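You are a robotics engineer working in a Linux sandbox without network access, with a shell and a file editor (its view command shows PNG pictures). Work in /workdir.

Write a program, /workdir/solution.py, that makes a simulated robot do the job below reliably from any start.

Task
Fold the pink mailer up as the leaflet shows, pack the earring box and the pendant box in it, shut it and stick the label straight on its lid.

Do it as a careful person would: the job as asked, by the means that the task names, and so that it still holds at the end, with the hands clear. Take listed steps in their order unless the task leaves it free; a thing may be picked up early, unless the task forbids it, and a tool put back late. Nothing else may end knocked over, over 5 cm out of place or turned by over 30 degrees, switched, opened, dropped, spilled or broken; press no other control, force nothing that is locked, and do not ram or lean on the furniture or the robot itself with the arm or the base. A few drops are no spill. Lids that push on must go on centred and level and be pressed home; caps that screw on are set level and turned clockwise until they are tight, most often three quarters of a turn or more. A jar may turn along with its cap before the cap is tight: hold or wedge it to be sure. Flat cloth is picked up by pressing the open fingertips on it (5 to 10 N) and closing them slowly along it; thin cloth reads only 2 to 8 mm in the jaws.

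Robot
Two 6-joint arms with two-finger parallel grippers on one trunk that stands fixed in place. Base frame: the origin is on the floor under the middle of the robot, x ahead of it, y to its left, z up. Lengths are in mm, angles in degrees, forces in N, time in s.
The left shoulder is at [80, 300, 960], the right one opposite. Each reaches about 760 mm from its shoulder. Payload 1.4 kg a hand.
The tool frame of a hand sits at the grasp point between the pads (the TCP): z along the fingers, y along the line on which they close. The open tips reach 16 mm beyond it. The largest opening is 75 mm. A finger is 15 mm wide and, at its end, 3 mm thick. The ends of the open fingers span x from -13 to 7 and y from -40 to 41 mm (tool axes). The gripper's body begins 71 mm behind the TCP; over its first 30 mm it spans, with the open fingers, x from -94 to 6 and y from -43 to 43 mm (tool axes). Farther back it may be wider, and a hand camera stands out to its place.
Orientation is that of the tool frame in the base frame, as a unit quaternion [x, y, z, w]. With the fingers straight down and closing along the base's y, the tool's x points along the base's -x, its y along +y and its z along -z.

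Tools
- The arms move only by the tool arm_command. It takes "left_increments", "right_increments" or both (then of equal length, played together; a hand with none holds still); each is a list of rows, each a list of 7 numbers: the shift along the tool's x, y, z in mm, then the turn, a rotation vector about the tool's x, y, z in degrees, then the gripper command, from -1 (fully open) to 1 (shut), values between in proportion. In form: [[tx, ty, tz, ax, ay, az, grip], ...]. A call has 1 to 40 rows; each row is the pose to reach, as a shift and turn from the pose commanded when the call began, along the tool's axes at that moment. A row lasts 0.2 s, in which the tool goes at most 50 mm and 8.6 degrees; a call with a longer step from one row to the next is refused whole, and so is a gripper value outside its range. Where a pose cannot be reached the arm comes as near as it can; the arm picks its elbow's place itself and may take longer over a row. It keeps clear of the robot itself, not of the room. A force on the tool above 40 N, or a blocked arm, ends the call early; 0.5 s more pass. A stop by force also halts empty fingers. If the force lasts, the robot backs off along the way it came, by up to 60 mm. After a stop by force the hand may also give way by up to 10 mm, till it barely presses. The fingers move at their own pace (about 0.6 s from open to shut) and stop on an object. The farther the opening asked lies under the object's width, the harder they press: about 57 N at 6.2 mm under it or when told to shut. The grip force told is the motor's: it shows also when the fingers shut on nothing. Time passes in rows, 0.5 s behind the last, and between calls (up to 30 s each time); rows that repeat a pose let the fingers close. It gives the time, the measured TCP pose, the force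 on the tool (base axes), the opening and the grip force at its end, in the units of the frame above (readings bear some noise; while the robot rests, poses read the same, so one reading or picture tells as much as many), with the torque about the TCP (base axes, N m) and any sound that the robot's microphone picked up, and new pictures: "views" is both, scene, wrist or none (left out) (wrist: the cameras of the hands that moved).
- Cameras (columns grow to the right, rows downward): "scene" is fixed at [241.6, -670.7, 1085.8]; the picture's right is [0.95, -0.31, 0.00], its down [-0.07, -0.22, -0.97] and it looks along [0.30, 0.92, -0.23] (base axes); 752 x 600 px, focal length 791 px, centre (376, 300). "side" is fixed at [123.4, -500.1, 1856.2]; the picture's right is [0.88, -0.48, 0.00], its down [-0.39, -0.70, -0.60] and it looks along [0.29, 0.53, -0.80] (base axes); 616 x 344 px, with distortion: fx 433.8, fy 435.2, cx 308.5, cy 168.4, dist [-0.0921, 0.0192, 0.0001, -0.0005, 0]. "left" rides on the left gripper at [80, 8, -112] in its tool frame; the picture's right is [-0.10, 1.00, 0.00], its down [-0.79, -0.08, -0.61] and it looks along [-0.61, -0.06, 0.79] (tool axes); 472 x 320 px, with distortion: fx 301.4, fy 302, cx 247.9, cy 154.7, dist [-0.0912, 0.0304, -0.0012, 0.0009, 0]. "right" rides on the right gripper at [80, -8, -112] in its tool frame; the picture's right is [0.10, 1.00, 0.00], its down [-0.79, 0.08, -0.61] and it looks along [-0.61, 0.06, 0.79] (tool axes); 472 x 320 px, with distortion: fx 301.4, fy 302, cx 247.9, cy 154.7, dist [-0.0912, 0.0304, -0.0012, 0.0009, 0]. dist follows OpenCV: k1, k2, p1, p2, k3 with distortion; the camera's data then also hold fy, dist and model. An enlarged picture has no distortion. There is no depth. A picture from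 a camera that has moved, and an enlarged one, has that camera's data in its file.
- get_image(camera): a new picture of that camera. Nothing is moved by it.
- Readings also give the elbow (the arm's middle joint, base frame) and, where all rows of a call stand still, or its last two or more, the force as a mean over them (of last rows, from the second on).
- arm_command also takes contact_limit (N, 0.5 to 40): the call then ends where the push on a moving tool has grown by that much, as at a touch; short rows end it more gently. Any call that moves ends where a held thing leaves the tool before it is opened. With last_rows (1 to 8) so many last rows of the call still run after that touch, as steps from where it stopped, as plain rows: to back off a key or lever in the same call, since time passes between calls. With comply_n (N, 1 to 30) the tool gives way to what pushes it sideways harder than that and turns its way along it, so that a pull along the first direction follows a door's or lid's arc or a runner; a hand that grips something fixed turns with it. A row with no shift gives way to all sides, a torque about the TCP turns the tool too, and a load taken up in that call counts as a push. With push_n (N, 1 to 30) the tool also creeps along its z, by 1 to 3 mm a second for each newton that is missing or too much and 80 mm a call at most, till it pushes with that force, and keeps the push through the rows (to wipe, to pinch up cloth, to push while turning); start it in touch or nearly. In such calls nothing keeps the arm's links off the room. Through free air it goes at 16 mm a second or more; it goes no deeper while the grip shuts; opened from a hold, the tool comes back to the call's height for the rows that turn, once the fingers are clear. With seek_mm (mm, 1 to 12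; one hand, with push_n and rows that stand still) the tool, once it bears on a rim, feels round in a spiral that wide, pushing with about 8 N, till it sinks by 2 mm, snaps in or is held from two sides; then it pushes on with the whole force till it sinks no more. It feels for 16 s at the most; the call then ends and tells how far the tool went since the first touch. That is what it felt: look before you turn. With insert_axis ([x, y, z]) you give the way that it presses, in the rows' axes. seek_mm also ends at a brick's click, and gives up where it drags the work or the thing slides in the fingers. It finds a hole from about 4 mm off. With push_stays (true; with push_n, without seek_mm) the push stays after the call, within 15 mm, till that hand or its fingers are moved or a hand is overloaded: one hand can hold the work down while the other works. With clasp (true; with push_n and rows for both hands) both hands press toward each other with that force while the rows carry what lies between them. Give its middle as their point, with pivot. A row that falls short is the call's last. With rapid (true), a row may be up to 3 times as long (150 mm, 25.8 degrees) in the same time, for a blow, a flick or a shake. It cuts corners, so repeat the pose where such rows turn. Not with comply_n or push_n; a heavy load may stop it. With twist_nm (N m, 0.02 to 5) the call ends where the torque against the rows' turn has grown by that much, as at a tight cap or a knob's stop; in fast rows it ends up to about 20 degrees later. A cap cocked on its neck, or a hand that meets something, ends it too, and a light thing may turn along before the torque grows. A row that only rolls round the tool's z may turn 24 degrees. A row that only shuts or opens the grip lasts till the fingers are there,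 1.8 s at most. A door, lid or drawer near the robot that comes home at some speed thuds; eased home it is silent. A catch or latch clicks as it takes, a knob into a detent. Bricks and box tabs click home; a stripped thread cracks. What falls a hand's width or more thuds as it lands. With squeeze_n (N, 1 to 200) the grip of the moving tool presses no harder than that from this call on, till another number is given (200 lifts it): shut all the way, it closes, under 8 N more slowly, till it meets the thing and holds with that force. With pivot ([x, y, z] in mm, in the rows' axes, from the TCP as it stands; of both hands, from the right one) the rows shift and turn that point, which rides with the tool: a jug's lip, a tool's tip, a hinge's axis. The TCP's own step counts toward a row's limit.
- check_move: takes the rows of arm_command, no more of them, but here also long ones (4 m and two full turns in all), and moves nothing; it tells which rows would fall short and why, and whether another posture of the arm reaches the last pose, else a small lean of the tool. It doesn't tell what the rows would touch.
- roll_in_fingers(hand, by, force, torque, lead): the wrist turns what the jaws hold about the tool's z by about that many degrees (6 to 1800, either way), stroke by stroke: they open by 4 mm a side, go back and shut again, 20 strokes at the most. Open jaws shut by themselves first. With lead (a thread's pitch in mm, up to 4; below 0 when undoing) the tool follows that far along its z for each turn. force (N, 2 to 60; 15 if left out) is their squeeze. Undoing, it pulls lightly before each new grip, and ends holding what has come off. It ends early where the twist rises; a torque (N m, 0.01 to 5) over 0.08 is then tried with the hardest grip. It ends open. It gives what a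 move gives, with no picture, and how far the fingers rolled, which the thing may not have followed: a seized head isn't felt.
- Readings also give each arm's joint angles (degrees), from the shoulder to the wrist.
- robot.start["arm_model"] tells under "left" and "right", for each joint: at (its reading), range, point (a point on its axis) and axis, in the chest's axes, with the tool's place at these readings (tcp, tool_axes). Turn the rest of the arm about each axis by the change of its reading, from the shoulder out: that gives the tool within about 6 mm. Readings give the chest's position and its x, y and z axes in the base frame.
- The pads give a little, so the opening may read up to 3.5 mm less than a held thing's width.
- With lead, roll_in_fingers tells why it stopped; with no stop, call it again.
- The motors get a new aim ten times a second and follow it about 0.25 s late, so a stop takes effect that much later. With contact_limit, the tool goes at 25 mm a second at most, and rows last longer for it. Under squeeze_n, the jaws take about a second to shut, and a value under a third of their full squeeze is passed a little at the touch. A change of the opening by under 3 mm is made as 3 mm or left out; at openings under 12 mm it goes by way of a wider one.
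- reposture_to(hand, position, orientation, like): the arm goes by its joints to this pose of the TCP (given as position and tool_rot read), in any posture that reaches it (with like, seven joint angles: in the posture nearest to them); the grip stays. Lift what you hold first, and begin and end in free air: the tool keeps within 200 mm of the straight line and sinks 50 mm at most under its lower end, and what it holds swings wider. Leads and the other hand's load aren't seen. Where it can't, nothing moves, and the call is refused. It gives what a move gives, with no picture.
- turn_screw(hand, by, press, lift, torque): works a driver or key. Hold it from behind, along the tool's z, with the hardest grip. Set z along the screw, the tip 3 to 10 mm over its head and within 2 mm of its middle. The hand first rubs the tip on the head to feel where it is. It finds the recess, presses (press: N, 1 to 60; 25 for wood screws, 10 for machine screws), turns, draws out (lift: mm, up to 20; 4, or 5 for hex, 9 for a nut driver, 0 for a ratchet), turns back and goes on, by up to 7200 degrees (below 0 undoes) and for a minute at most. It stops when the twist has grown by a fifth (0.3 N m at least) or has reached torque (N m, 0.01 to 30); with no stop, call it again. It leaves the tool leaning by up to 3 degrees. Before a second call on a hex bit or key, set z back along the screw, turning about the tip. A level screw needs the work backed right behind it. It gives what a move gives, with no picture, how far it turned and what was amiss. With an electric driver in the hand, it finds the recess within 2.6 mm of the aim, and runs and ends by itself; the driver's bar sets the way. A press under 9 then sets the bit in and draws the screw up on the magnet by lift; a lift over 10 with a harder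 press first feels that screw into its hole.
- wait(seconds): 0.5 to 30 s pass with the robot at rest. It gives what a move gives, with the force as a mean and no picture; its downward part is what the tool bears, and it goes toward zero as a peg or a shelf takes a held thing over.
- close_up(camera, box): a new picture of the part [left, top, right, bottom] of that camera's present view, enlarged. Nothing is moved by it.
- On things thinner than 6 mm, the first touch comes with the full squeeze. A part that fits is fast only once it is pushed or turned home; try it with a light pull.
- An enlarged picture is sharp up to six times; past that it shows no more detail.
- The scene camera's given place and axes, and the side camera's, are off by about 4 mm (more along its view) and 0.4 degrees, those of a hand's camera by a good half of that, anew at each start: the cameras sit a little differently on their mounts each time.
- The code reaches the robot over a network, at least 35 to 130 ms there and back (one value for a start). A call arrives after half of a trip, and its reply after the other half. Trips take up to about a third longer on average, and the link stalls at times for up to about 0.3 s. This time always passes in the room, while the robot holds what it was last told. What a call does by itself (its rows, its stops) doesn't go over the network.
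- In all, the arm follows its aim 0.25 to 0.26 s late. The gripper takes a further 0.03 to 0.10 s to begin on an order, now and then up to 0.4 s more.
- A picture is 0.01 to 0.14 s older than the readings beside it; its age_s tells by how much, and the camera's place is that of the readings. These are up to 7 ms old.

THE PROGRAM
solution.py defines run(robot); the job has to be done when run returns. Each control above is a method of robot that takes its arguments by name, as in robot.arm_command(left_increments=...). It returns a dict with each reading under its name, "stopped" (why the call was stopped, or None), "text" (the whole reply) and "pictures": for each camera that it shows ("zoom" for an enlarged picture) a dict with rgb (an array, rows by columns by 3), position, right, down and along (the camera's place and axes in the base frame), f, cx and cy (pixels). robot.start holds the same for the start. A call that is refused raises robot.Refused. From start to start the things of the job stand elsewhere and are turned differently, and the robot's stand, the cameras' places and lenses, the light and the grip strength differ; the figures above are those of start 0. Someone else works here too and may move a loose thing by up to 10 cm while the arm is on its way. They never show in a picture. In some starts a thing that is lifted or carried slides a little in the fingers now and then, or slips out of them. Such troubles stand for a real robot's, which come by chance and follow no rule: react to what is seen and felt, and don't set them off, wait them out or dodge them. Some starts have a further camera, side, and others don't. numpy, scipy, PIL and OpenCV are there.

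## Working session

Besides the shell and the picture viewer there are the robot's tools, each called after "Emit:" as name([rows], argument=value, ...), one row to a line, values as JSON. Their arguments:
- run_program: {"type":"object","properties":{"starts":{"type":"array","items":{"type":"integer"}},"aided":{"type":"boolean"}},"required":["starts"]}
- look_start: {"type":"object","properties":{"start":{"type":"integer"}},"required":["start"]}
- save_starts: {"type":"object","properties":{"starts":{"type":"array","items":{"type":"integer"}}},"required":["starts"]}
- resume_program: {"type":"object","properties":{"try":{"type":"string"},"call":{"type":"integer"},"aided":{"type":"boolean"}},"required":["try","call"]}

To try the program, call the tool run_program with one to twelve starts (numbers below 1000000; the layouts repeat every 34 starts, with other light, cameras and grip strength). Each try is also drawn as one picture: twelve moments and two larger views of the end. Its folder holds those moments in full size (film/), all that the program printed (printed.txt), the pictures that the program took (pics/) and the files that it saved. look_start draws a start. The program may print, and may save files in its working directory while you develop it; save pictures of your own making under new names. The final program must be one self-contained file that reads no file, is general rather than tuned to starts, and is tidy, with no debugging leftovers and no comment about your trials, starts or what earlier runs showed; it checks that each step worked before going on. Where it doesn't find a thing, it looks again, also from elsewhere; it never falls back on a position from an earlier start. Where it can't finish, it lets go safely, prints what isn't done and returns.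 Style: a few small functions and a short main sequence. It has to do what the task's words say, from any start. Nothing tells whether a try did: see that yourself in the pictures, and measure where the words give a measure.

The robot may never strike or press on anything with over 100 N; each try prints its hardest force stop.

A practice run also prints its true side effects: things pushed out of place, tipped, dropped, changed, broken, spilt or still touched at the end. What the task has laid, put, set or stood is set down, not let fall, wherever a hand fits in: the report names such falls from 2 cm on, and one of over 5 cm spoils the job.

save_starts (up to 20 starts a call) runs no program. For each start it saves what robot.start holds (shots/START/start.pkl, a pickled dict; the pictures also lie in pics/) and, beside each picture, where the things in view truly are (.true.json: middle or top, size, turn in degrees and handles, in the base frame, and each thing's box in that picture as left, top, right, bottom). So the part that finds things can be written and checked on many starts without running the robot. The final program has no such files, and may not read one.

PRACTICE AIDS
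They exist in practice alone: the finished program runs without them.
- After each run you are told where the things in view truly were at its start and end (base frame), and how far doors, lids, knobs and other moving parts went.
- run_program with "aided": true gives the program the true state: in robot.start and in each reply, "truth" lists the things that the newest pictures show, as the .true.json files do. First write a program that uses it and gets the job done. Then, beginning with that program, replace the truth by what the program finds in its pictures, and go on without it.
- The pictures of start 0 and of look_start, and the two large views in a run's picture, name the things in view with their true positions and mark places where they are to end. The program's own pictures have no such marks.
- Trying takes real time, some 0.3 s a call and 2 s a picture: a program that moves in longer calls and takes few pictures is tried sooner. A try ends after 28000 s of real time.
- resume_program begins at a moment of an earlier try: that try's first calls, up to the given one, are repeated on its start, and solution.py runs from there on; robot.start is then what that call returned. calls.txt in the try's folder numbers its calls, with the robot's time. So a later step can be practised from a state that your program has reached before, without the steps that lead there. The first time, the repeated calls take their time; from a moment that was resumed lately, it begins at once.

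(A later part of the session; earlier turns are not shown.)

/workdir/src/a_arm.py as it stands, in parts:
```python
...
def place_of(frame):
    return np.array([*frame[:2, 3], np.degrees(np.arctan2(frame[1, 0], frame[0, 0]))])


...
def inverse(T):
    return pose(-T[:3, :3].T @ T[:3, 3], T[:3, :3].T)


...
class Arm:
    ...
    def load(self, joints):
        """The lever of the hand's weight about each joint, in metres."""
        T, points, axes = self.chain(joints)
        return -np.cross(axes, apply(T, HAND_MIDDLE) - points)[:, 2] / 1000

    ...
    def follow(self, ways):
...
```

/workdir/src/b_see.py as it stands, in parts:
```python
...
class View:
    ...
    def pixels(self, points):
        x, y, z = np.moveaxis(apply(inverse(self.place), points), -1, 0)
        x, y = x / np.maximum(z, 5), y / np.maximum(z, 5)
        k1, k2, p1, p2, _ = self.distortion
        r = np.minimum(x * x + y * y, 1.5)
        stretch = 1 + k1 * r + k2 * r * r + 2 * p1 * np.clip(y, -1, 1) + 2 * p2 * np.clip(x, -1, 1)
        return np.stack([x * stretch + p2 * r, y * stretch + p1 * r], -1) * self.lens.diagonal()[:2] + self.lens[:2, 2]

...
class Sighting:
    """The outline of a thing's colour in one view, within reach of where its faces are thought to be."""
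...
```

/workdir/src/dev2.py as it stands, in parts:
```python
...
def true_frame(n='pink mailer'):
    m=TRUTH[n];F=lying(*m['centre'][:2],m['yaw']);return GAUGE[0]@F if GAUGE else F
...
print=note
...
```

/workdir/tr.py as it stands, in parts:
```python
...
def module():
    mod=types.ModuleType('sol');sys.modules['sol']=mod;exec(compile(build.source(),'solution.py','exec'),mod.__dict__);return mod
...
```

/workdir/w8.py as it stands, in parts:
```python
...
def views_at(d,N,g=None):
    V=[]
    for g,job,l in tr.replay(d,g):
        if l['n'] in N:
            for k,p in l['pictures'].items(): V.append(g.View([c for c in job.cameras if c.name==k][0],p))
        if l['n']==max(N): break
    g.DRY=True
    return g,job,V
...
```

```bash
cd /workdir && cat src/b_see.py
```

```text
def mirrored(half):
    return half + [(-u, v) for u, v in reversed(half)]


def cut_blank():
    """The panels by name: the panel each hangs on, the direction and distance of its crease, and its corners when flat."""
    panels = {'floor': (None, Y, 0, mirrored([(80.8, -51), (80.8, 51)])),
              'front': ('floor', -Y, 51, mirrored([(78.4, -108.3), (78.4, -51)])),
              'back': ('floor', Y, 51, mirrored([(78.4, 51), (78.4, 109.4)])),
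              'lid': ('back', Y, 109.4, mirrored([(72.5, 109.4), (72.5, 209)])),
              'tuck': ('lid', Y, 209, mirrored([(68.8, 209), (68.8, 246), (62, 258), (50, 263)]))}
    ear = [(78.4, 51), (121, 51), (125.5, 57), (125.5, 92), (100, 107), (78.4, 108)]
    for side in (1, -1):
        for name, parent, corners in (
                ('wall', 'floor', [(80.8, -51.8), (138.8, -51.8), (138.8, 51.8), (80.8, 51.8)]),
                ('rim', ('wall', side), [(138.8, -49), (143.6, -49), (143.6, 49), (138.8, 49)]),
                ('lining', ('rim', side), [(143.6, -48.8), (200.3, -46), (200.3, 46), (143.6, 48.8)]),
                ('front ear', 'front', [(u, -v) for u, v in ear]),
                ('back ear', 'back', ear),
                ('wing', 'lid', [(72.5, 110), (90, 115.8), (108, 133.3), (122.6, 154.3), (122.6, 187.5), (72.5, 205)])):
            panels[name, side] = parent, side * X, corners[0][0], [(side * u, v) for u, v in corners]
    return panels


PANELS = cut_blank()


def folded(angles):
    """The panels' corners in the mailer's frame, with its creases at these angles. A wall's rim and lining turn as far as the wall."""
    frames, faces = {None: pose(0.75 * Z)}, []
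    angles = {**angles, **{(name, side): angles.get(('wall', side), 0) for name in ('rim', 'lining') for side in (1, -1)}}
    for name, (parent, out, distance, corners) in PANELS.items():
        frames[name] = frames[parent] @ pose(distance * out, turn(np.cross(out, Z), angles.get(name, 0))) @ pose(-distance * out)
        faces.append(apply(frames[name], np.c_[(corners + corners[-1:] * 4)[:8], np.zeros(8)]))
    return np.array(faces)


def cuboid(width, length, height):
    square = np.array([(1, -1, 0), (1, 1, 0), (-1, 1, 0), (-1, -1, 0)]) * (width / 2, length / 2, 0)
    sides = [[a, b, b + height * Z, a + height * Z] for a, b in zip(square, np.roll(square, 1, 0))]
    return np.array([square + height * Z] + sides * (height > 0))


def rim_points(faces, count):
    return np.linspace(faces, np.roll(faces, 1, 1), count, endpoint=False).reshape(-1, 3)


def outside(polygons, points):
    """How far points lie outside the nearest of some convex polygons."""
    corners = polygons[..., 0] + 1j * polygons[..., 1]
    edges = np.roll(corners, 1, 1) - corners
    offsets = ((points[..., 0] + 1j * points[..., 1])[..., None, None] - corners) * np.exp(-1j * np.angle(edges))
    beyond = offsets.imag * np.copysign(abs(edges), (corners.conj() * edges).imag.sum(1, keepdims=True)) < 0
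    return (abs(offsets - offsets.real.clip(0, abs(edges))).min(-1) * np.where(beyond.any(-1), 1, -1)).min(-1)


def signed_distance(mask):
    return np.where(mask, 0.5 - ndimage.distance_transform_edt(mask), ndimage.distance_transform_edt(~mask) - 0.5)


def sample(image, pixels):
    return ndimage.map_coordinates(image, np.moveaxis(pixels, -1, 0)[::-1], order=1, mode='nearest', output=float)


def painted(shape, polygons):
    image = np.zeros(shape, np.uint8)
    for polygon in polygons:
        cv2.fillConvexPoly(image, cv2.convexHull(np.int32(np.clip(polygon, -9000, 9000) * 16)), 1, shift=4)
    return image > 0


BLANK_MAP = ndimage.gaussian_filter(signed_distance(painted((1600, 1600), [2 * f[:, :2] + 800 for f in folded({})])), 1) / 2


def off_blank(frame, points):
    """How far points lie outside the flat blank."""
    return sample(BLANK_MAP, 2 * apply(inverse(frame), points)[..., :2] + 800)


def grown(mask, pixels):
    return cv2.dilate(np.uint8(mask), cv2.getStructuringElement(cv2.MORPH_ELLIPSE, (2 * pixels + 1,) * 2)) > 0


def border(mask, least):
    """The pixels round the patches of a mask that have at least this area, moved out to its very edge."""
    contours = cv2.findContours(np.uint8(mask), cv2.RETR_EXTERNAL, cv2.CHAIN_APPROX_NONE)[0]
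    pixels = np.vstack([np.zeros((0, 2), int)] + [c[:, 0] for c in contours if cv2.contourArea(c) > least])
    pixels = pixels[((pixels > 1) & (pixels < np.subtract(mask.shape[::-1], 2))).all(1)]
    inward = np.stack([cv2.Sobel(np.float32(mask), -1, *axis, ksize=5)[pixels[:, 1], pixels[:, 0]] for axis in ((1, 0), (0, 1))], -1)
    return pixels - 0.15 * unit(inward + 1e-6)


def thinned(points, most):
    return points[::len(points) // most + 1]


@dataclass(eq=False)
class Camera:
    """A camera: the arm that it rides on, how far it is off its given place, how it shows the table and where the gripper."""
    name: str
    arm: Arm = None
    error: np.ndarray = field(default_factory=lambda: np.zeros(6))
    grey: np.ndarray = None
    gripper: np.ndarray = None


class View:
    """One picture and the geometry of its camera."""

    def __init__(self, camera, picture):
        self.camera = camera
        self.rgb = cv2.GaussianBlur(np.float32(picture['rgb']), (0, 0), 0.8)
        self.shape = self.rgb.shape[:2]
        self.lens = np.array([[picture['f'], 0, picture['cx']], [0, picture.get('fy', picture['f']), picture['cy']], [0, 0, 1]])
        self.distortion = np.array(picture.get('dist', np.zeros(5)), float)
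        self.given = pose(picture['position'], Rotation.from_matrix(np.transpose([picture[k] for k in ('right', 'down', 'along')])).as_matrix())
        if arm := camera.arm:
            self.links, self.given = arm.links, inverse(arm.forward(arm.joints)) @ arm.base @ self.given
        self.locate()

    def locate(self):
        self.place = self.given @ nudge(self.camera.error)
        if arm := self.camera.arm:
            self.place = arm.forward(self.links + arm.offsets) @ self.place

    def pixels(self, points):
        x, y, z = np.moveaxis(apply(inverse(self.place), points), -1, 0)
        x, y = x / np.maximum(z, 5), y / np.maximum(z, 5)
        k1, k2, p1, p2, _ = self.distortion
        r = np.minimum(x * x + y * y, 1.5)
        stretch = 1 + k1 * r + k2 * r * r + 2 * p1 * np.clip(y, -1, 1) + 2 * p2 * np.clip(x, -1, 1)
        return np.stack([x * stretch + p2 * r, y * stretch + p1 * r], -1) * self.lens.diagonal()[:2] + self.lens[:2, 2]

    def rays(self, pixels):
        return np.c_[cv2.undistortPoints(pixels[:, None].astype(float), self.lens, self.distortion)[:, 0], np.ones(len(pixels))]

    def ground(self, rays, height):
        rays = rays @ self.place[:3, :3].T
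        return self.place[:3, 3] + rays * ((TABLE + height - self.place[2, 3]) / np.minimum(rays[:, 2:], -0.01))

    def at(self, image, points):
        """What an image of this view holds at a grid of points; 0 outside the picture."""
        return cv2.remap(np.float32(image), np.float32(self.pixels(points)), None, cv2.INTER_LINEAR)

    @property
    def tones(self):
        return np.moveaxis(self.rgb / self.camera.grey, -1, 0)

    @cached_property
    def pink(self):
        r, g, b = self.tones
        return (r - g > 0.05 + 0.1 * g) & (b > 0.88 * g) & (b - g < 0.55 * (r - g))

    @cached_property
    def purple(self):
        r, g, b = self.tones
        return (b - g > 0.05 + 0.2 * g) & (r > g) & (b > r)

    @cached_property
    def dark(self):
        return (self.tones.max(0) < 0.55) & ~self.pink & ~self.purple

    @cached_property
    def lightness(self):
        """How light each pixel is against its wider surroundings."""
        light = self.rgb.min(-1)
        return light / cv2.medianBlur(np.uint8(np.where(self.dark, np.median(light[~self.dark]), light)), 151).clip(1)

    @cached_property
    def white(self):
        return self.lightness > 1.15

    @cached_property
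    def black(self):
        black = self.dark & (self.lightness < 0.5) & ~self.camera.gripper
        return black & ndimage.binary_opening(ndimage.binary_fill_holes(black), iterations=2)

    @cached_property
    def plain(self):
        smooth = cv2.GaussianBlur(np.log(self.rgb + 10), (0, 0), 1)
        return (cv2.morphologyEx(smooth, cv2.MORPH_GRADIENT, np.ones((5, 5))).max(-1) < 0.12) & ~self.dark


CELL = 5
GRID = np.stack(np.meshgrid(np.arange(0, 950, CELL), np.arange(-650, 650, CELL), TABLE, indexing='ij'), -1)[:, :, 0]


def learn_camera(camera, views):
    views = [view for view in views if view.camera is camera]
    colours = np.vstack([view.at(view.rgb, GRID[80:125, 60:210]).reshape(-1, 3) for view in views])
    colours = colours[np.ptp(colours, axis=1) < 0.17 * colours.max(1)]
    camera.grey = np.median(colours[colours[:, 1] > 0.65 * np.percentile(colours[:, 1], 85)], axis=0)
    camera.gripper = grown(np.mean([view.dark for view in views], axis=0) > 0.75, 5) & bool(camera.arm)


def share(views, colour, height=0):
    """For each cell at this height over the table, the share of the hands' views in which it has a colour."""
    points, views = GRID + height * Z, [view for view in views if view.camera.arm]
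    weights = [view.at(~view.camera.gripper, points) * (unit(view.place[:3, 3] - points)[..., 2] - 0.25).clip(0) for view in views]
    return sum(weight * view.at(getattr(view, colour), points) for view, weight in zip(views, weights)) / (sum(weights) + 0.02)


class Sighting:
    """The outline of a thing's colour in one view, within reach of where its faces are thought to be."""

    def __init__(self, view, colour, faces, reach):
        self.view = view
        self.scale = np.linalg.norm(faces[0, 0] - view.place[:3, 3]) / view.lens[0, 0]
        mask = ndimage.binary_fill_holes(getattr(view, colour))
        hidden = view.camera.gripper | (view.purple & ~mask)
        if colour == 'pink':
            hidden |= ndimage.binary_opening(view.dark, iterations=2)
        hidden[[0, -1]] = hidden[:, [0, -1]] = True
        self.distances = signed_distance(mask | grown(hidden, 3)).clip(0)
        pixels = border(mask, 400 / self.scale ** 2)
        near = outside(view.pixels(faces), pixels) * self.scale < reach
        self.pixels = thinned(pixels[near & (sample(grown(hidden, 5), pixels) == 0)], 200)

    def misses(self, faces):
        return self.scale * np.r_[outside(self.view.pixels(faces), self.pixels), sample(self.distances, self.view.pixels(rim_points(faces, 3)))]


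@dataclass(eq=False)
class Thing:
    """A box of a size or, with no size, the mailer with its creases at angles."""
    name: str
    colour: str
    size: tuple = None
    height: float = 0
    frame: np.ndarray = None
    angles: dict = field(default_factory=dict)
    seen: dict = field(default_factory=dict)

    def shape(self, angles=()):
        return cuboid(*self.size) if self.size else folded({**self.angles, **dict(angles)})

    @property
    def faces(self):
        return apply(self.frame, self.shape())

    def spot(self, views):
        """Finds the thing roughly, as a patch of its colour and outline anywhere on the table."""
        shape = self.shape()
        reach = int(abs(shape).max() / CELL) + 10
        points = CELL * (np.indices((2 * reach + 1,) * 2).transpose(1, 2, 0) - reach)
        off = outside(shape[:1] if self.size else shape, points)
        flower = (np.linalg.norm(points, axis=-1) < 9) & (self.colour == 'black')
        pattern = np.float32((2.0 * (off < 1) - (off < 18) - 4 * flower) / (off < 1).sum())
        evidence, yaws = np.float32(share(views, self.colour, self.height + shape[0, 0, 2])), range(0, 360, 6)
        scores = np.array([cv2.filter2D(evidence, -1, ndimage.rotate(pattern, yaw, reshape=False, order=1)) for yaw in yaws])
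        k, i, j = np.unravel_index(scores.argmax(), scores.shape)
        note(f'spot {self.name} {scores.max():.2f}')
        if scores.max() < 0.25:
            raise Mishap(f'the {self.name} is not in sight')
        self.frame = lying(*GRID[i, j, :2], yaws[k], self.height)

    def search(self, views):
        """Finds the thing roughly within a hand's width of where it was."""
        sightings, shape = [Sighting(view, self.colour, self.faces, 130) for view in views], self.shape()
        shifts = range(-110, 111, 20)
        self.frame = min((self.frame @ nudge((x, y, 0, 0, 0, yaw)) for x, y, yaw in product(shifts, shifts, range(-30, 31, 15))),
                         key=lambda frame: sum(abs(s.misses(apply(frame, shape))).clip(0, 30).sum() for s in sightings))

    def fit(self, views, folds=()):
        """Fits place and creases to the outlines, if it can. The creases in folds may have gone to those angles."""
        folds = dict(folds)
        creases = list({**self.angles, **folds})
        spread = np.array([10, 10, 5] + [25 if crease in folds else 5 for crease in creases])

        def faces(x):
            return apply(lying(*x[:3], self.height), self.shape(zip(creases, x[3:])))

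        def misses(x):
            now = faces(x)
            return [sighting.misses(now) for sighting in sightings]

        def refine(guess):
            change = 0.0 * spread
            for scale in (6, 1.5):
                result = least_squares(lambda d: np.r_[softened(np.concatenate(misses(guess + d * spread)), scale), 2 * d],
                                       change, max_nfev=15, ftol=1e-4)
                change = result.x
            return result.cost + abs(guess - after).max() / 3, list(guess + change * spread)
        before, after = (np.r_[place_of(self.frame), [{**self.angles, **new}.get(crease, 0) for crease in creases]] for new in ({}, folds))
        guesses = np.linspace(after, before, 3 if folds else 1)
        sightings = [Sighting(view, self.colour, np.vstack([faces(guess) for guess in guesses]), 10 if self.size else 25) for view in views]
        x = min(map(refine, guesses))[1]
        found = sum(len(sighting.pixels) for sighting in sightings) > 100 + 3 * np.sum(abs(np.concatenate(misses(x))) > 4.5)
        note(f'fit {self.name[:4]} {sum(len(sighting.pixels) for sighting in sightings)} {np.sum(abs(np.concatenate(misses(x))) > 4.5)}')
        if found:
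            self.frame, self.seen = lying(*x[:3], self.height), dict(zip(creases, x[3:]))
            self.angles.update({crease: angle if angle and self.seen[crease] / angle > 0.75 else self.seen[crease] for crease, angle in folds.items()})
        return found

    def follow(self, views, folds=()):
        if self.fit(views, folds):
            return True
        self.search(views)
        return self.fit(views, folds)


def calibrate(views, blank):
    """Fits the joints' offsets, the cameras' errors and the blank's place to the blank's outline in all views.

    Gives that place and the share of the outline that it explains."""
    edges, blank_spot = {}, pose(blank[:3, 3])
    for view in views:
        pixels = border(view.pink, 1500)
        pixels = pixels[sample(grown(~grown(~view.dark & ~view.purple, 2), 7), pixels) == 0]
        if len(pixels) > 50:
            edges[view] = view.rays(thinned(pixels, 150))
    cameras = list(dict.fromkeys(view.camera for view in views))
    arms = [camera.arm for camera in cameras if camera.arm]
    spread = np.array([(0.7, 0.7, 0.7, 4, 2, 4), (14, 7, 4, 0.3, 1, 0)] * len(arms)
                      + [np.multiply((3, 3, 6, 0.4, 0.4, 0.4), 0.55 if camera.arm else 1) for camera in cameras])

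    def misses(x):
        rows = iter(x[3:].reshape(-1, 6) * spread)
        for arm in arms:
            arm.offsets, arm.base = next(rows), blank_spot @ nudge(next(rows)) @ inverse(blank_spot)
        for camera in cameras:
            camera.error = next(rows)
        for view in views:
            view.locate()
        return off_blank(lying(*x[:3]), np.vstack([view.ground(rays, 1.2) for view, rays in edges.items()]))
    x = np.r_[place_of(blank), np.zeros(spread.size)]
    first = abs(misses(x)) < 60
    for scale in (12, 4, 1):
        near = abs(misses(x)) < 4 * scale
        x = least_squares(lambda x: np.r_[softened(misses(x)[near], scale), 2.5 * scale ** 0.5 * x[3:]], x, max_nfev=25, ftol=1e-5).x
    note(f'calibrated {np.mean(abs(misses(x)[first]) < 2.5):.2f}')
    return lying(*x[:3]), np.mean(abs(misses(x)[first]) < 2.5)


def softened(misses, scale):
    """Misses whose squares grow ever more slowly beyond scale."""
    return np.sign(misses) * scale * np.sqrt(np.log1p((misses / scale) ** 2))
```

```bash
cd /workdir && python ns.py 099 28:0:130; python ns.py 099 22:335:460; python ns.py 099 32:355:440; python ns.py 099 27:325:360; python ns.py 099 31:362:392; cat pv.py
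```

```text
== 099_start28 47 calibrated 0.95 | 47 spot earring box 0.39 | 47 fit earr 855 183 | M395,-97,-83 | 49 aside pendant box here 0.75 grasp 0.00 best 0.14 [320 340 -150] | 51 gripped [0.7 3. -0.7] | 52 box 46.7 | 53 box 46.7 | 57 fit earr 164 32 | 57 fit earr 164 32 | 72 fit earr 162 44 | 72 fit earr 162 31 | 87 fit earr 166 39 | 87 fit earr 166 39 | 87 put the earring box aside: the earring box is not clear to see | 98 fit earr 137 32 | 98 fit earr 141 32 | 113 fit earr 162 34 | 113 fit earr 162 39 | 128 fit earr 168 39 | 128 fit earr 168 39 | 128 put the earring box aside: the earring box is not clear to see
== 099_start22 335 (20, 96) [1.9 2.6 45.] Tk102 | 336 (23, 109) [2.3 2.6 45.9] Tk116 | 337 held 1.5 Tk120 M404,13,-92 | 338 (40, 111) [5.7 2.6 46.1] Lid28 | 339 (55, 115) [5. 3.1 49.8] Lid35 Tk129 lW88 | 342 (72, 114) [12.1 3.5 33.6] Lid65 M402,18,-98 | 343 tucked Lid84 Tk95 | 344 shut Lid91 Tk88 | 352 stick the label on 0.00 [] | 354 fit labe 109 12 | 354 fit labe 103 22 | 369 fit labe 110 8 | 369 fit labe 103 58 | 384 fit labe 113 9 | 384 fit labe 126 68 | 384 stick the label on: the label is not clear to see | 393 stick the label on 0.00 [] | 395 fit labe 115 41 | 395 fit labe 194 32 | 410 fit labe 108 8 | 410 fit labe 194 116 | 425 fit labe 112 7 | 425 fit labe 135 75 | 425 stick the label on: the label is not clear to see | 434 stick the label on 0.00 [] | 436 fit labe 122 59 | 436 fit labe 192 29 | 440 peeled 0.4 | 441 fit labe 0 8 | 456 label seen True [1.2 1.5 1.7] | 456 label [1.9 2.3 1.] z798.0 | 456 DONE
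== 099_start32 355 (6, 60) [2.5 2.3 34.5] Lid10 Tk55 | 356 (16, 76) [2.4 1.5 38.9] Lid15 Tk78 | 357 (20, 96) [4.8 0.3 43.7] Tk99 | 358 (23, 109) [4. 0.9 43.9] Tk112 | 359 held 1.3 Tk117 M390,2,-90 | 360 (40, 111) [8.4 -0.2 39.4] Lid35 | 361 (55, 115) [7.1 1.1 49.4] Tk129 lW88 | 364 (72, 114) [14.4 2.3 35.3] Lid64 M387,5,-97 | 365 tucked Lid81 Tk97 | 366 shut Lid91 Tk88 | 374 stick the label on 0.00 [] | 376 fit labe 125 14 | 376 fit labe 107 16 | 391 fit labe 126 18 | 391 fit labe 194 46 | 406 fit labe 141 29 | 406 fit labe 143 83 | 406 stick the label on: the label is not clear to see | 407 unreachable left [274. 149. 970.] [28. 20. 85. 85. 87. 18.] 1 | 415 stick the label on 0.00 [] | 417 fit labe 163 80 | 417 fit labe 119 3 | 421 peeled 0.4 | 422 fit labe 0 5 | 437 label seen True [2.3 2.9 1.] | 437 label [3.6 5.2 -0.] z798.0 | 437 DONE
== 099_start27 332 stick the label on 0.00 [] | 334 fit labe 128 0 | 338 peeled 0.8 | 339 fit labe 0 6 | M386,29,-82 | 354 label seen True [0.4 21.4 3.2] | 354 label [4.3 21.6 2.] z799.0 | 354 DONE
== 099_start31 367 stick the label on 0.00 [] | 372 stopped in row 3 (right hand): the held thing left the tool; the commanded pose is now the measured one | 374 peeled 0.4 | 375 fit labe 0 7 | 390 label seen True [6.1 -1.6 -0.2] | 390 label [7.9 -2.1 -1.] z799.0 | 390 DONE
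"""python pv.py RUN n n n : montage of pictures by call number"""
import pickle,cv2,numpy as np,sys
L=pickle.load(open(f'/workdir/runs/{sys.argv[1]}/log.pkl','rb'));N=[int(x) for x in sys.argv[2:]]
I=[]
for l in L:
    if l['n'] in N:
        for k,p in l.get('pictures',{}).items():
            im=np.ascontiguousarray(p['rgb']);im=cv2.resize(im,(472,320)) if k!='scene' else cv2.resize(im[140:600,20:698],(472,320));cv2.putText(im,str(l['n']),(4,16),0,.6,(255,255,0),2);I.append(im)
I+=[0*I[0]]*(-len(I)%3)
cv2.imwrite('/workdir/v/a.png',np.vstack([np.hstack(I[i:i+3]) for i in range(0,len(I),3)])[...,::-1])
```

```bash
cd /workdir && python - <<'EOF'
import pickle,cv2,numpy as np
I=[]
for d,ns in (('099_start28',[57,87]),('099_start22',[354,436]),('099_start32',[376,417]),('099_start27',[334,339,354])):
    L=pickle.load(open(f'runs/{d}/log.pkl','rb'))
    for n in ns:
        l=[l for l in L if l['n']<=n and l.get('pictures')][-1]
        for k,p in l['pictures'].items():
            im=np.ascontiguousarray(p['rgb']);im=cv2.resize(im,(472,320));cv2.putText(im,d[9:]+':'+str(l['n']),(4,16),0,.6,(255,255,0),2);I.append(im)
cv2.imwrite('v/a.png',np.vstack([np.hstack(I[i:i+3]) for i in range(0,9,3)])[...,::-1])
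EOF
```

```text
(no output)
```

View /workdir/v/a.png

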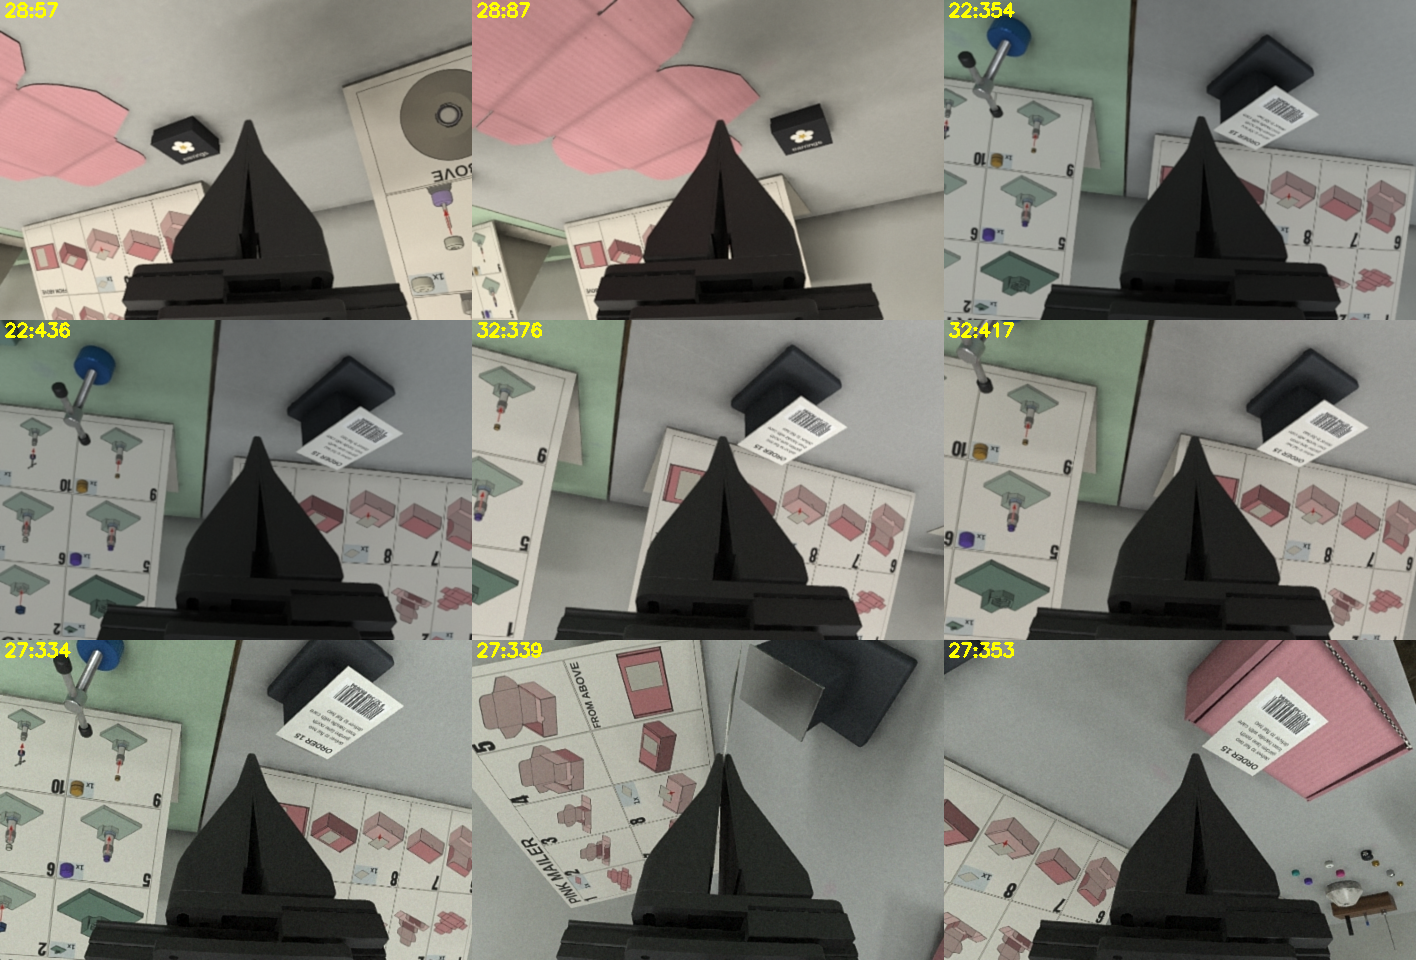

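```bash
cd /workdir && cat tr.py && cat w8.py && python tr.py 099_start27 334 352 label
```

```text
"""python tr.py RUN from to : fingertips in the true mailer frame per call"""
import sys,pickle,types,glob,numpy as np,build
def module():
    mod=types.ModuleType('sol');sys.modules['sol']=mod;exec(compile(build.source(),'solution.py','exec'),mod.__dict__);return mod
def replay(d,g=None):
    g=g or module();L=pickle.load(open(f'runs/{d}/log.pkl','rb'));C=pickle.load(open(f'runs/{d}/check.pkl','rb'))
    job=g.Job(types.SimpleNamespace(start=dict(pickle.load(open('shots/9/start.pkl','rb')),**L[0])));g.LOG.append({'n':0})
    for l in L[1:]:
        for t in l.get('truth',[]): g.TRUTH[t['name'].replace('pink mailer ','')]=t
        k=[k for k in C if k<=l['n']]
        if 'left_joint angles' in l: job.body.hear(l)
        if k: f=g.Room.furnish;g.Room.furnish=lambda *a:0;g.restore(job,dict(C[max(k)],arms=l['state']));g.Room.furnish=f;yield g,job,l
if __name__=='__main__':
    for g,job,l in replay(sys.argv[1]):
        b=g.brief()
        if int(sys.argv[2])<=l['n']<=int(sys.argv[3]):
            F=g.inverse(g.true_frame(*sys.argv[4:]))
            print(l['n'],l['call'][:3],*[f"{a.name[0]}{g.apply(F,a.fingertip).round(1)} want{g.apply(F,a.at.point).round(0)} w{a.width} g{l[a.name+'_grip_force']} f{(F[:3,:3]@l[a.name+'_wrist_force']).round(0)}" for a in job.body.arms if a.name+'_increments' in l['kw']],b,l.get('stopped') or '')
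"""python w8.py RUN n n n 'folds' : refit of the mailer offline with overlay"""
import sys,tr,pickle,numpy as np,cv2
def views_at(d,N,g=None):
    V=[]
    for g,job,l in tr.replay(d,g):
        if l['n'] in N:
            for k,p in l['pictures'].items(): V.append(g.View([c for c in job.cameras if c.name==k][0],p))
        if l['n']==max(N): break
    g.DRY=True
    return g,job,V
def overlay(g,thing,V,reach=25):
    I=[]
    for v in V:
        im=np.uint8(v.rgb).copy();im=cv2.resize(im,None,fx=1.5,fy=1.5)
        F=g.apply(thing.frame,thing.shape(thing.seen))
        for f in F: cv2.polylines(im,[np.int32(v.pixels(f)*1.5)],True,(0,255,0),1)
        s=g.Sighting(v,thing.colour,F,reach)
        for p in s.pixels: cv2.circle(im,tuple(np.int32(p*1.5)),2,(0,0,255),-1)
        I.append(im[:480,:708] if v.camera.arm else im[250:730,200:908])
    cv2.imwrite('v/a.png',np.hstack(I)[...,::-1])
if __name__=='__main__':
    g,job,V=views_at(sys.argv[1],[int(x) for x in sys.argv[2:-1]]);folds=eval(sys.argv[-1])
    ls=g.least_squares
    def spy(*a,**k):
        r=ls(*a,**k);print('cost %.1f'%r.cost,r.nfev,r.x.round(2));return r
    g.least_squares=spy
    print(job.mailer.angles,job.mailer.fit(V,folds),job.mailer.seen);overlay(g,job.mailer,V)
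334 get  
335 arm r[  7.6 -53.8  64.9] want[  8. -53.  66.] w28.9 g0.0 f[-0.  1.  3.]  
336 arm r[  8.3 -20.9  63.1] want[  8. -22.  63.] w28.9 g0.1 f[ 3. -3.  1.]  
337 arm r[  9.7 -23.1  70.8] want[ 10. -31.  63.] w1.2 g1.3 f[ 2. -2.  3.]  
338 arm r[  8.4 -16.1 134.4] want[  9. -18. 132.] w0.8 g0.2 f[ 0. -1. -3.]  
339 get  
340 arm r[  8.4 -20.6 135.6] want[  7. -19. 138.] w0.8 g0.0 f[ 4. -2.  1.]  
341 arm r[  8.4 -24.5 101.2] want[  8. -24. 102.] w0.8 g0.1 f[-1. -0.  3.]  
342 arm r[  5.4 -46.3  62.1] want[  6. -45.  63.] w0.8 g0.0 f[0. 2. 3.]  
343 arm l[-1.   7.7 69.7] want[-2.  9. 70.] w0.0 g43.6 f[-0.  0.  2.]  
344 arm l[-0.3  6.7 57.5] want[-2.  9. 59.] w0.0 g43.7 f[-0.  0. 13.]  
345 arm l[ -2.4 -10.8  69.9] want[-3. -9. 70.] w0.0 g43.5 f[-1. -1.  2.]  
346 arm l[-1.  -9.3 57.1] want[-3. -9. 59.] w0.0 g43.6 f[-1.  1. 11.]  
347 arm r[  5.3 -39.9  70.1] want[  6. -42.  66.] w11.7 g0.2 f[ 1. -1. -2.]  
348 arm r[  2.8 -90.1  87.8] want[  4. -90.  88.] w11.7 g0.0 f[ 1. -0. -3.]  
349 arm l[-274.4  -53.7  151.1] want[-275.  -54.  150.] w0.0 g43.4 f[0. 3. 1.]  
350 arm r[ -3.  -50.3  70.1] want[ -4. -51.  70.] w0.0 g46.7 f[0. 0. 2.]  
351 arm r[ -0.9 -49.6  57.4] want[ -4. -51.  59.] w0.0 g45.9 f[-1.  1. 10.]  
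352 arm r[ 76.2 -10.8 138. ] want[ 75. -13. 138.] w0.0 g45.7 f[ 2. -6. -0.]  
```

```bash
cd /workdir && python - <<'EOF'
import pickle,numpy as np,glob,re
np.set_printoptions(precision=2,suppress=True,linewidth=200)
L=pickle.load(open('runs/099_start27/log.pkl','rb'))
for l in L:
    if 335<=l['n']<=342 and 'right_increments' in l['kw']:
        t=[t for t in l.get('truth',[]) if t['name']=='label']
        print(l['n'],[round((1-r[6])*37.5,1) for r in l['kw']['right_increments']][-9:],{k:v for k,v in l['kw'].items() if 'incr' not in k},l['right_width'],l['right_grip_force'],[(x['centre'],x['yaw'],x.get('tilt')) for x in t])
for d in sorted(glob.glob('runs/09[29]*')+glob.glob('runs/089*')):
    try: n=[int(x.split()[0]) for x in open(d+'/notes.txt') if ' peeled' in x]
    except OSError: continue
    if not n: continue
    L={l['n']:l for l in pickle.load(open(d+'/log.pkl','rb'))};n=n[-1]
    print(d[5:],[(L[k].get('right_width'),L[k].get('right_grip_force')) for k in (n-2,n-1,n,n+2,n+4)],[x.split(' ',1)[1].strip() for x in open(d+'/notes.txt') if re.match(r'\d+ label \[',x)])
EOF
```

```text
335 [27.1, 27.8, 28.0, 28.0, 28.0, 28.0, 28.0, 28.0, 28.0] {} 28.9 0.0 [([577.0, -230.0, 802.0], -109.0, 0)]
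336 [28.0, 28.0, 28.0, 28.0, 28.0, 28.0, 28.0] {} 28.9 0.1 [([577.0, -230.0, 802.0], -109.0, 0)]
337 [21.0, 14.0, 7.0, 0.0, 0.0, 0.0, 0.0] {} 1.2 1.3 [([586.0, -231.0, 811.0], -110.0, 0)]
338 [0.0, 0.0, 0.0, 0.0, 0.0, 0.0, 0.0, 0.0, 0.0] {} 0.8 0.2 [([586.0, -232.0, 849.0], -110.0, 51)]
340 [0.0, 0.0, 0.0, 0.0, 0.0, 0.0, 0.0, 0.0, 0.0] {} 0.8 0.0 [([392.0, 2.0, 850.0], -83.0, 48)]
341 [0.0, 0.0, 0.0, 0.0, 0.0, 0.0, 0.0, 0.0, 0.0] {} 0.8 0.1 [([402.0, 5.0, 822.0], -81.0, 36)]
342 [0.0, 0.0, 0.0, 0.0, 0.0, 0.0, 0.0, 0.0, 0.0] {} 0.8 0.0 [([405.0, 4.0, 799.0], -80.0, 2)]
089_start0 [(25.9, 0.0), (0.4, 35.3), (0.4, 34.5), (0.4, 34.7), (0.4, 34.8)] ['label [ 5.8  3.4 -1. ] z798.0']
089_start2 [(26.9, 0.0), (0.4, 29.0), (0.4, 29.4), (0.4, 29.5), (0.4, 29.9)] ['label [1.  0.8 0. ] z798.0']
089_start20 [(28.9, 0.1), (0.2, 51.0), (0.2, 51.0), (0.2, 51.3), (0.2, 50.6)] ['label [1.8 3.5 0. ] z798.0']
089_start29 [(28.1, 0.0), (0.4, 32.8), (0.4, 32.6), (0.4, 33.0), (0.4, 32.7)] ['label [ 9.6  6.2 -0. ] z799.0']
089_start7 [(26.0, 0.2), (0.1, 43.5), (0.1, 42.9), (0.1, 43.3), (0.1, 42.9)] ['label [-0.8  8.  -0. ] z799.0']
092_start15 [(29.0, 0.2), (0.3, 40.6), (0.3, 40.6), (0.3, 40.7), (0.3, 40.8)] ['label [6.4 3.5 0. ] z798.0']
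092_start16 [(26.7, 0.1), (0.2, 55.5), (0.2, 55.2), (0.2, 55.7), (0.2, 55.4)] ['label [ 5.7  3.9 -1. ] z799.0']
092_start17 [(27.9, 0.0), (0.3, 58.8), (0.3, 58.5), (0.3, 58.6), (0.3, 59.8)] ['label [ 0.8  1.3 -0. ] z798.0']
092_start19 [(26.9, 0.1), (0.3, 59.0), (0.3, 58.9), (0.3, 59.0), (0.3, 58.9)] ['label [3.1 5.6 0. ] z798.0']
092_start21 [(26.5, 0.1), (0.4, 33.3), (0.4, 33.5), (0.4, 33.7), (0.4, 32.5)] ['label [ 1.  -2.4 -0. ] z798.0']
092_start23 [(27.0, 0.0), (0.3, 50.3), (0.3, 50.2), (0.3, 50.7), (0.3, 50.2)] ['label [0.7 1.7 0. ] z798.0']
092_start9 [(29.0, 0.0), (0.2, 41.5), (0.2, 41.4), (0.2, 41.2), (0.2, 41.8)] ['label [-0.3  5.2  1. ] z798.0']
099_start12 [(28.9, 0.0), (8.4, 10.6), (0.3, 36.3), (0.3, 36.1), (0.3, 36.5)] ['label [1.  1.9 0. ] z798.0']
099_start14 [(28.3, 0.0), (8.0, 6.9), (0.2, 52.3), (0.2, 52.6), (0.2, 52.0)] ['label [1.6 4.6 0. ] z798.0']
099_start18 [(28.1, 0.0), (0.3, 34.1), (0.3, 33.8), (0.3, 34.1), (0.3, 34.0)] ['label [ 2.8  3.7 -0. ] z798.0']
099_start22 [(26.0, 0.5), (0.4, 25.7), (0.4, 25.8), (0.4, 24.9), (0.4, 25.2)] ['label [1.9 2.3 1. ] z798.0']
099_start25 [(26.0, 0.1), (0.3, 43.5), (0.3, 43.3), (0.3, 43.3), (0.3, 42.8)] ['label [ 0.8 -0.5 -0. ] z798.0']
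099_start26 [(28.1, 0.0), (0.2, 50.5), (0.2, 51.0), (0.2, 50.8), (0.2, 51.3)] ['label [-1.4  0.7  1. ] z798.0']
099_start27 [(28.9, 0.1), (1.2, 1.3), (0.8, 0.2), (0.8, 0.0), (0.8, 0.0)] ['label [ 4.3 21.6  2. ] z799.0']
099_start30 [(26.8, 0.1), (0.4, 32.6), (0.4, 32.7), (0.4, 32.0), (0.4, 32.2)] ['label [ 0.3 -2.1  1. ] z798.0']
099_start31 [(7.2, 0.0), (0.4, 50.4), (0.4, 49.8), (0.4, 49.7), (0.4, 50.3)] ['label [ 7.9 -2.1 -1. ] z799.0']
099_start32 [(26.0, 0.1), (8.0, 6.5), (0.4, 29.2), (0.4, 29.4), (0.4, 29.3)] ['label [ 3.6  5.2 -0. ] z798.0']
099_start33 [(27.1, 0.1), (0.2, 34.3), (0.2, 34.0), (0.2, 33.8), (0.2, 34.0)] ['label [-0.9  1.6 -0. ] z798.0']
```

```bash
cd /workdir && cat > w9.py <<'EOF'
"""python w9.py RUN:n:thing ... : masks and fits of a box/label in single views"""
import sys,tr,w8,numpy as np,cv2
I=[];g=tr.module()
for a in sys.argv[1:]:
    d,n,name=a.split(':');g,job,V=w8.views_at(d,[int(n)],g);v=V[0]
    t=[t for t in job.boxes+[job.label] if t.name.startswith(name)][0]
    ok=t.follow(V);print(a,ok,g.place_of(g.inverse(g.true_frame(t.name))@t.frame).round(1))
    im=np.uint8(v.rgb).copy();m=getattr(v,t.colour);im[m]=im[m]//2+np.uint8([0,100,0])
    s=g.Sighting(v,t.colour,t.faces,10);c=v.pixels(t.faces).reshape(-1,2).mean(0).astype(int)
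    im=cv2.resize(np.pad(im,((60,60),(60,60),(0,0)))[c[1]:c[1]+120,c[0]:c[0]+120],None,fx=3,fy=3,interpolation=0)
    for f in t.faces: cv2.polylines(im,[np.int32((v.pixels(f)-c+60.5)*3)],True,(255,0,0),1)
    for p in s.pixels: cv2.circle(im,tuple(np.int32((p-c+60.5)*3)),1,(0,0,255),-1)
    I.append(im)
I+=[0*I[0]]*(-len(I)%4)
cv2.imwrite('v/a.png',np.vstack([np.hstack(I[i:i+4]) for i in range(0,len(I),4)])[...,::-1])
EOF
python w9.py 099_start28:57:ear 099_start28:87:ear 099_start22:354:lab 099_start32:376:lab; python - <<'EOF'
import pickle,glob,numpy as np
for d in sorted(glob.glob('runs/099*')):
    N=[(int(x.split()[0]),x) for x in open(d+'/notes.txt') if '[' in x and x.split()[1] in('stand','fold','crease','roll','pack','shut','stick','slide')]
    for l in pickle.load(open(d+'/log.pkl','rb')):
        for h in('left','right'):
            r=l['kw'].get(h+'_increments')
            if r and len(r)>2 and r[-1][6]==1==r[-2][6] and l[h+'_grip_force']<20 and l['kw'].get('squeeze_n',200)>20: print(d[5:],l['n'],h,l[h+'_width'],l[h+'_grip_force'],[x for n,x in N if n<=l['n']][-1:][0][:30] if [x for n,x in N if n<=l['n']] else '')
EOF
```

```text
0 fit earr 164 32  M395,-97,-83
0 fit earr 164 32  
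099_start28:57:ear False [ 11.6   8.1 -75. ]
0 fit earr 166 39  
0 fit earr 163 39  
099_start28:87:ear False [ -8.4   8.1 -60. ]
0 fit labe 109 12  F89 B91 Lid91 Tk88 lFE89 lBE90 lO90 lT88 lI92 lW89 rFE90 rBE90 rO90 rT90 rI90 rW91 M404,17,-98
0 fit labe 103 22  
099_start22:354:lab False [-8.8 11.5 14. ]
0 fit labe 125 14  M388,5,-96
0 fit labe 107 16  
099_start32:376:lab False [-11.   11.   15.4]
099_start12 356 right 8.4 10.6 351 stick the label on 0.00 []
099_start14 204 left 19.9 1.2 186 stand the back wall up and
099_start14 355 right 8.0 6.9 350 stick the label on 0.00 []
099_start18 224 left 24.1 0.0 220 pack the pendant box 0.00 
099_start22 202 left 0.9 0.1 176 stand the back wall up and
099_start22 209 left 0.9 0.0 206 roll the other side wall 0
099_start22 211 left 0.9 0.0 206 roll the other side wall 0
099_start25 59 left 46.8 19.4 
099_start25 246 left 48.6 19.9 242 pack the earring box 0.00 
099_start26 117 right 0.5 0.0 109 slide right [485. -71. -79
099_start26 119 right 0.5 0.0 109 slide right [485. -71. -79
099_start26 125 right 0.5 0.0 122 fold a front ear in 0.00 [
099_start27 337 right 1.2 1.3 332 stick the label on 0.00 []
099_start27 338 right 0.8 0.2 332 stick the label on 0.00 []
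099_start27 340 right 0.8 0.0 332 stick the label on 0.00 []
099_start27 341 right 0.8 0.1 332 stick the label on 0.00 []
099_start27 342 right 0.8 0.0 332 stick the label on 0.00 []
099_start31 51 left 29.6 0.1 
099_start31 372 right 7.2 0.0 367 stick the label on 0.00 []
099_start32 420 right 8.0 6.5 415 stick the label on 0.00 []
```

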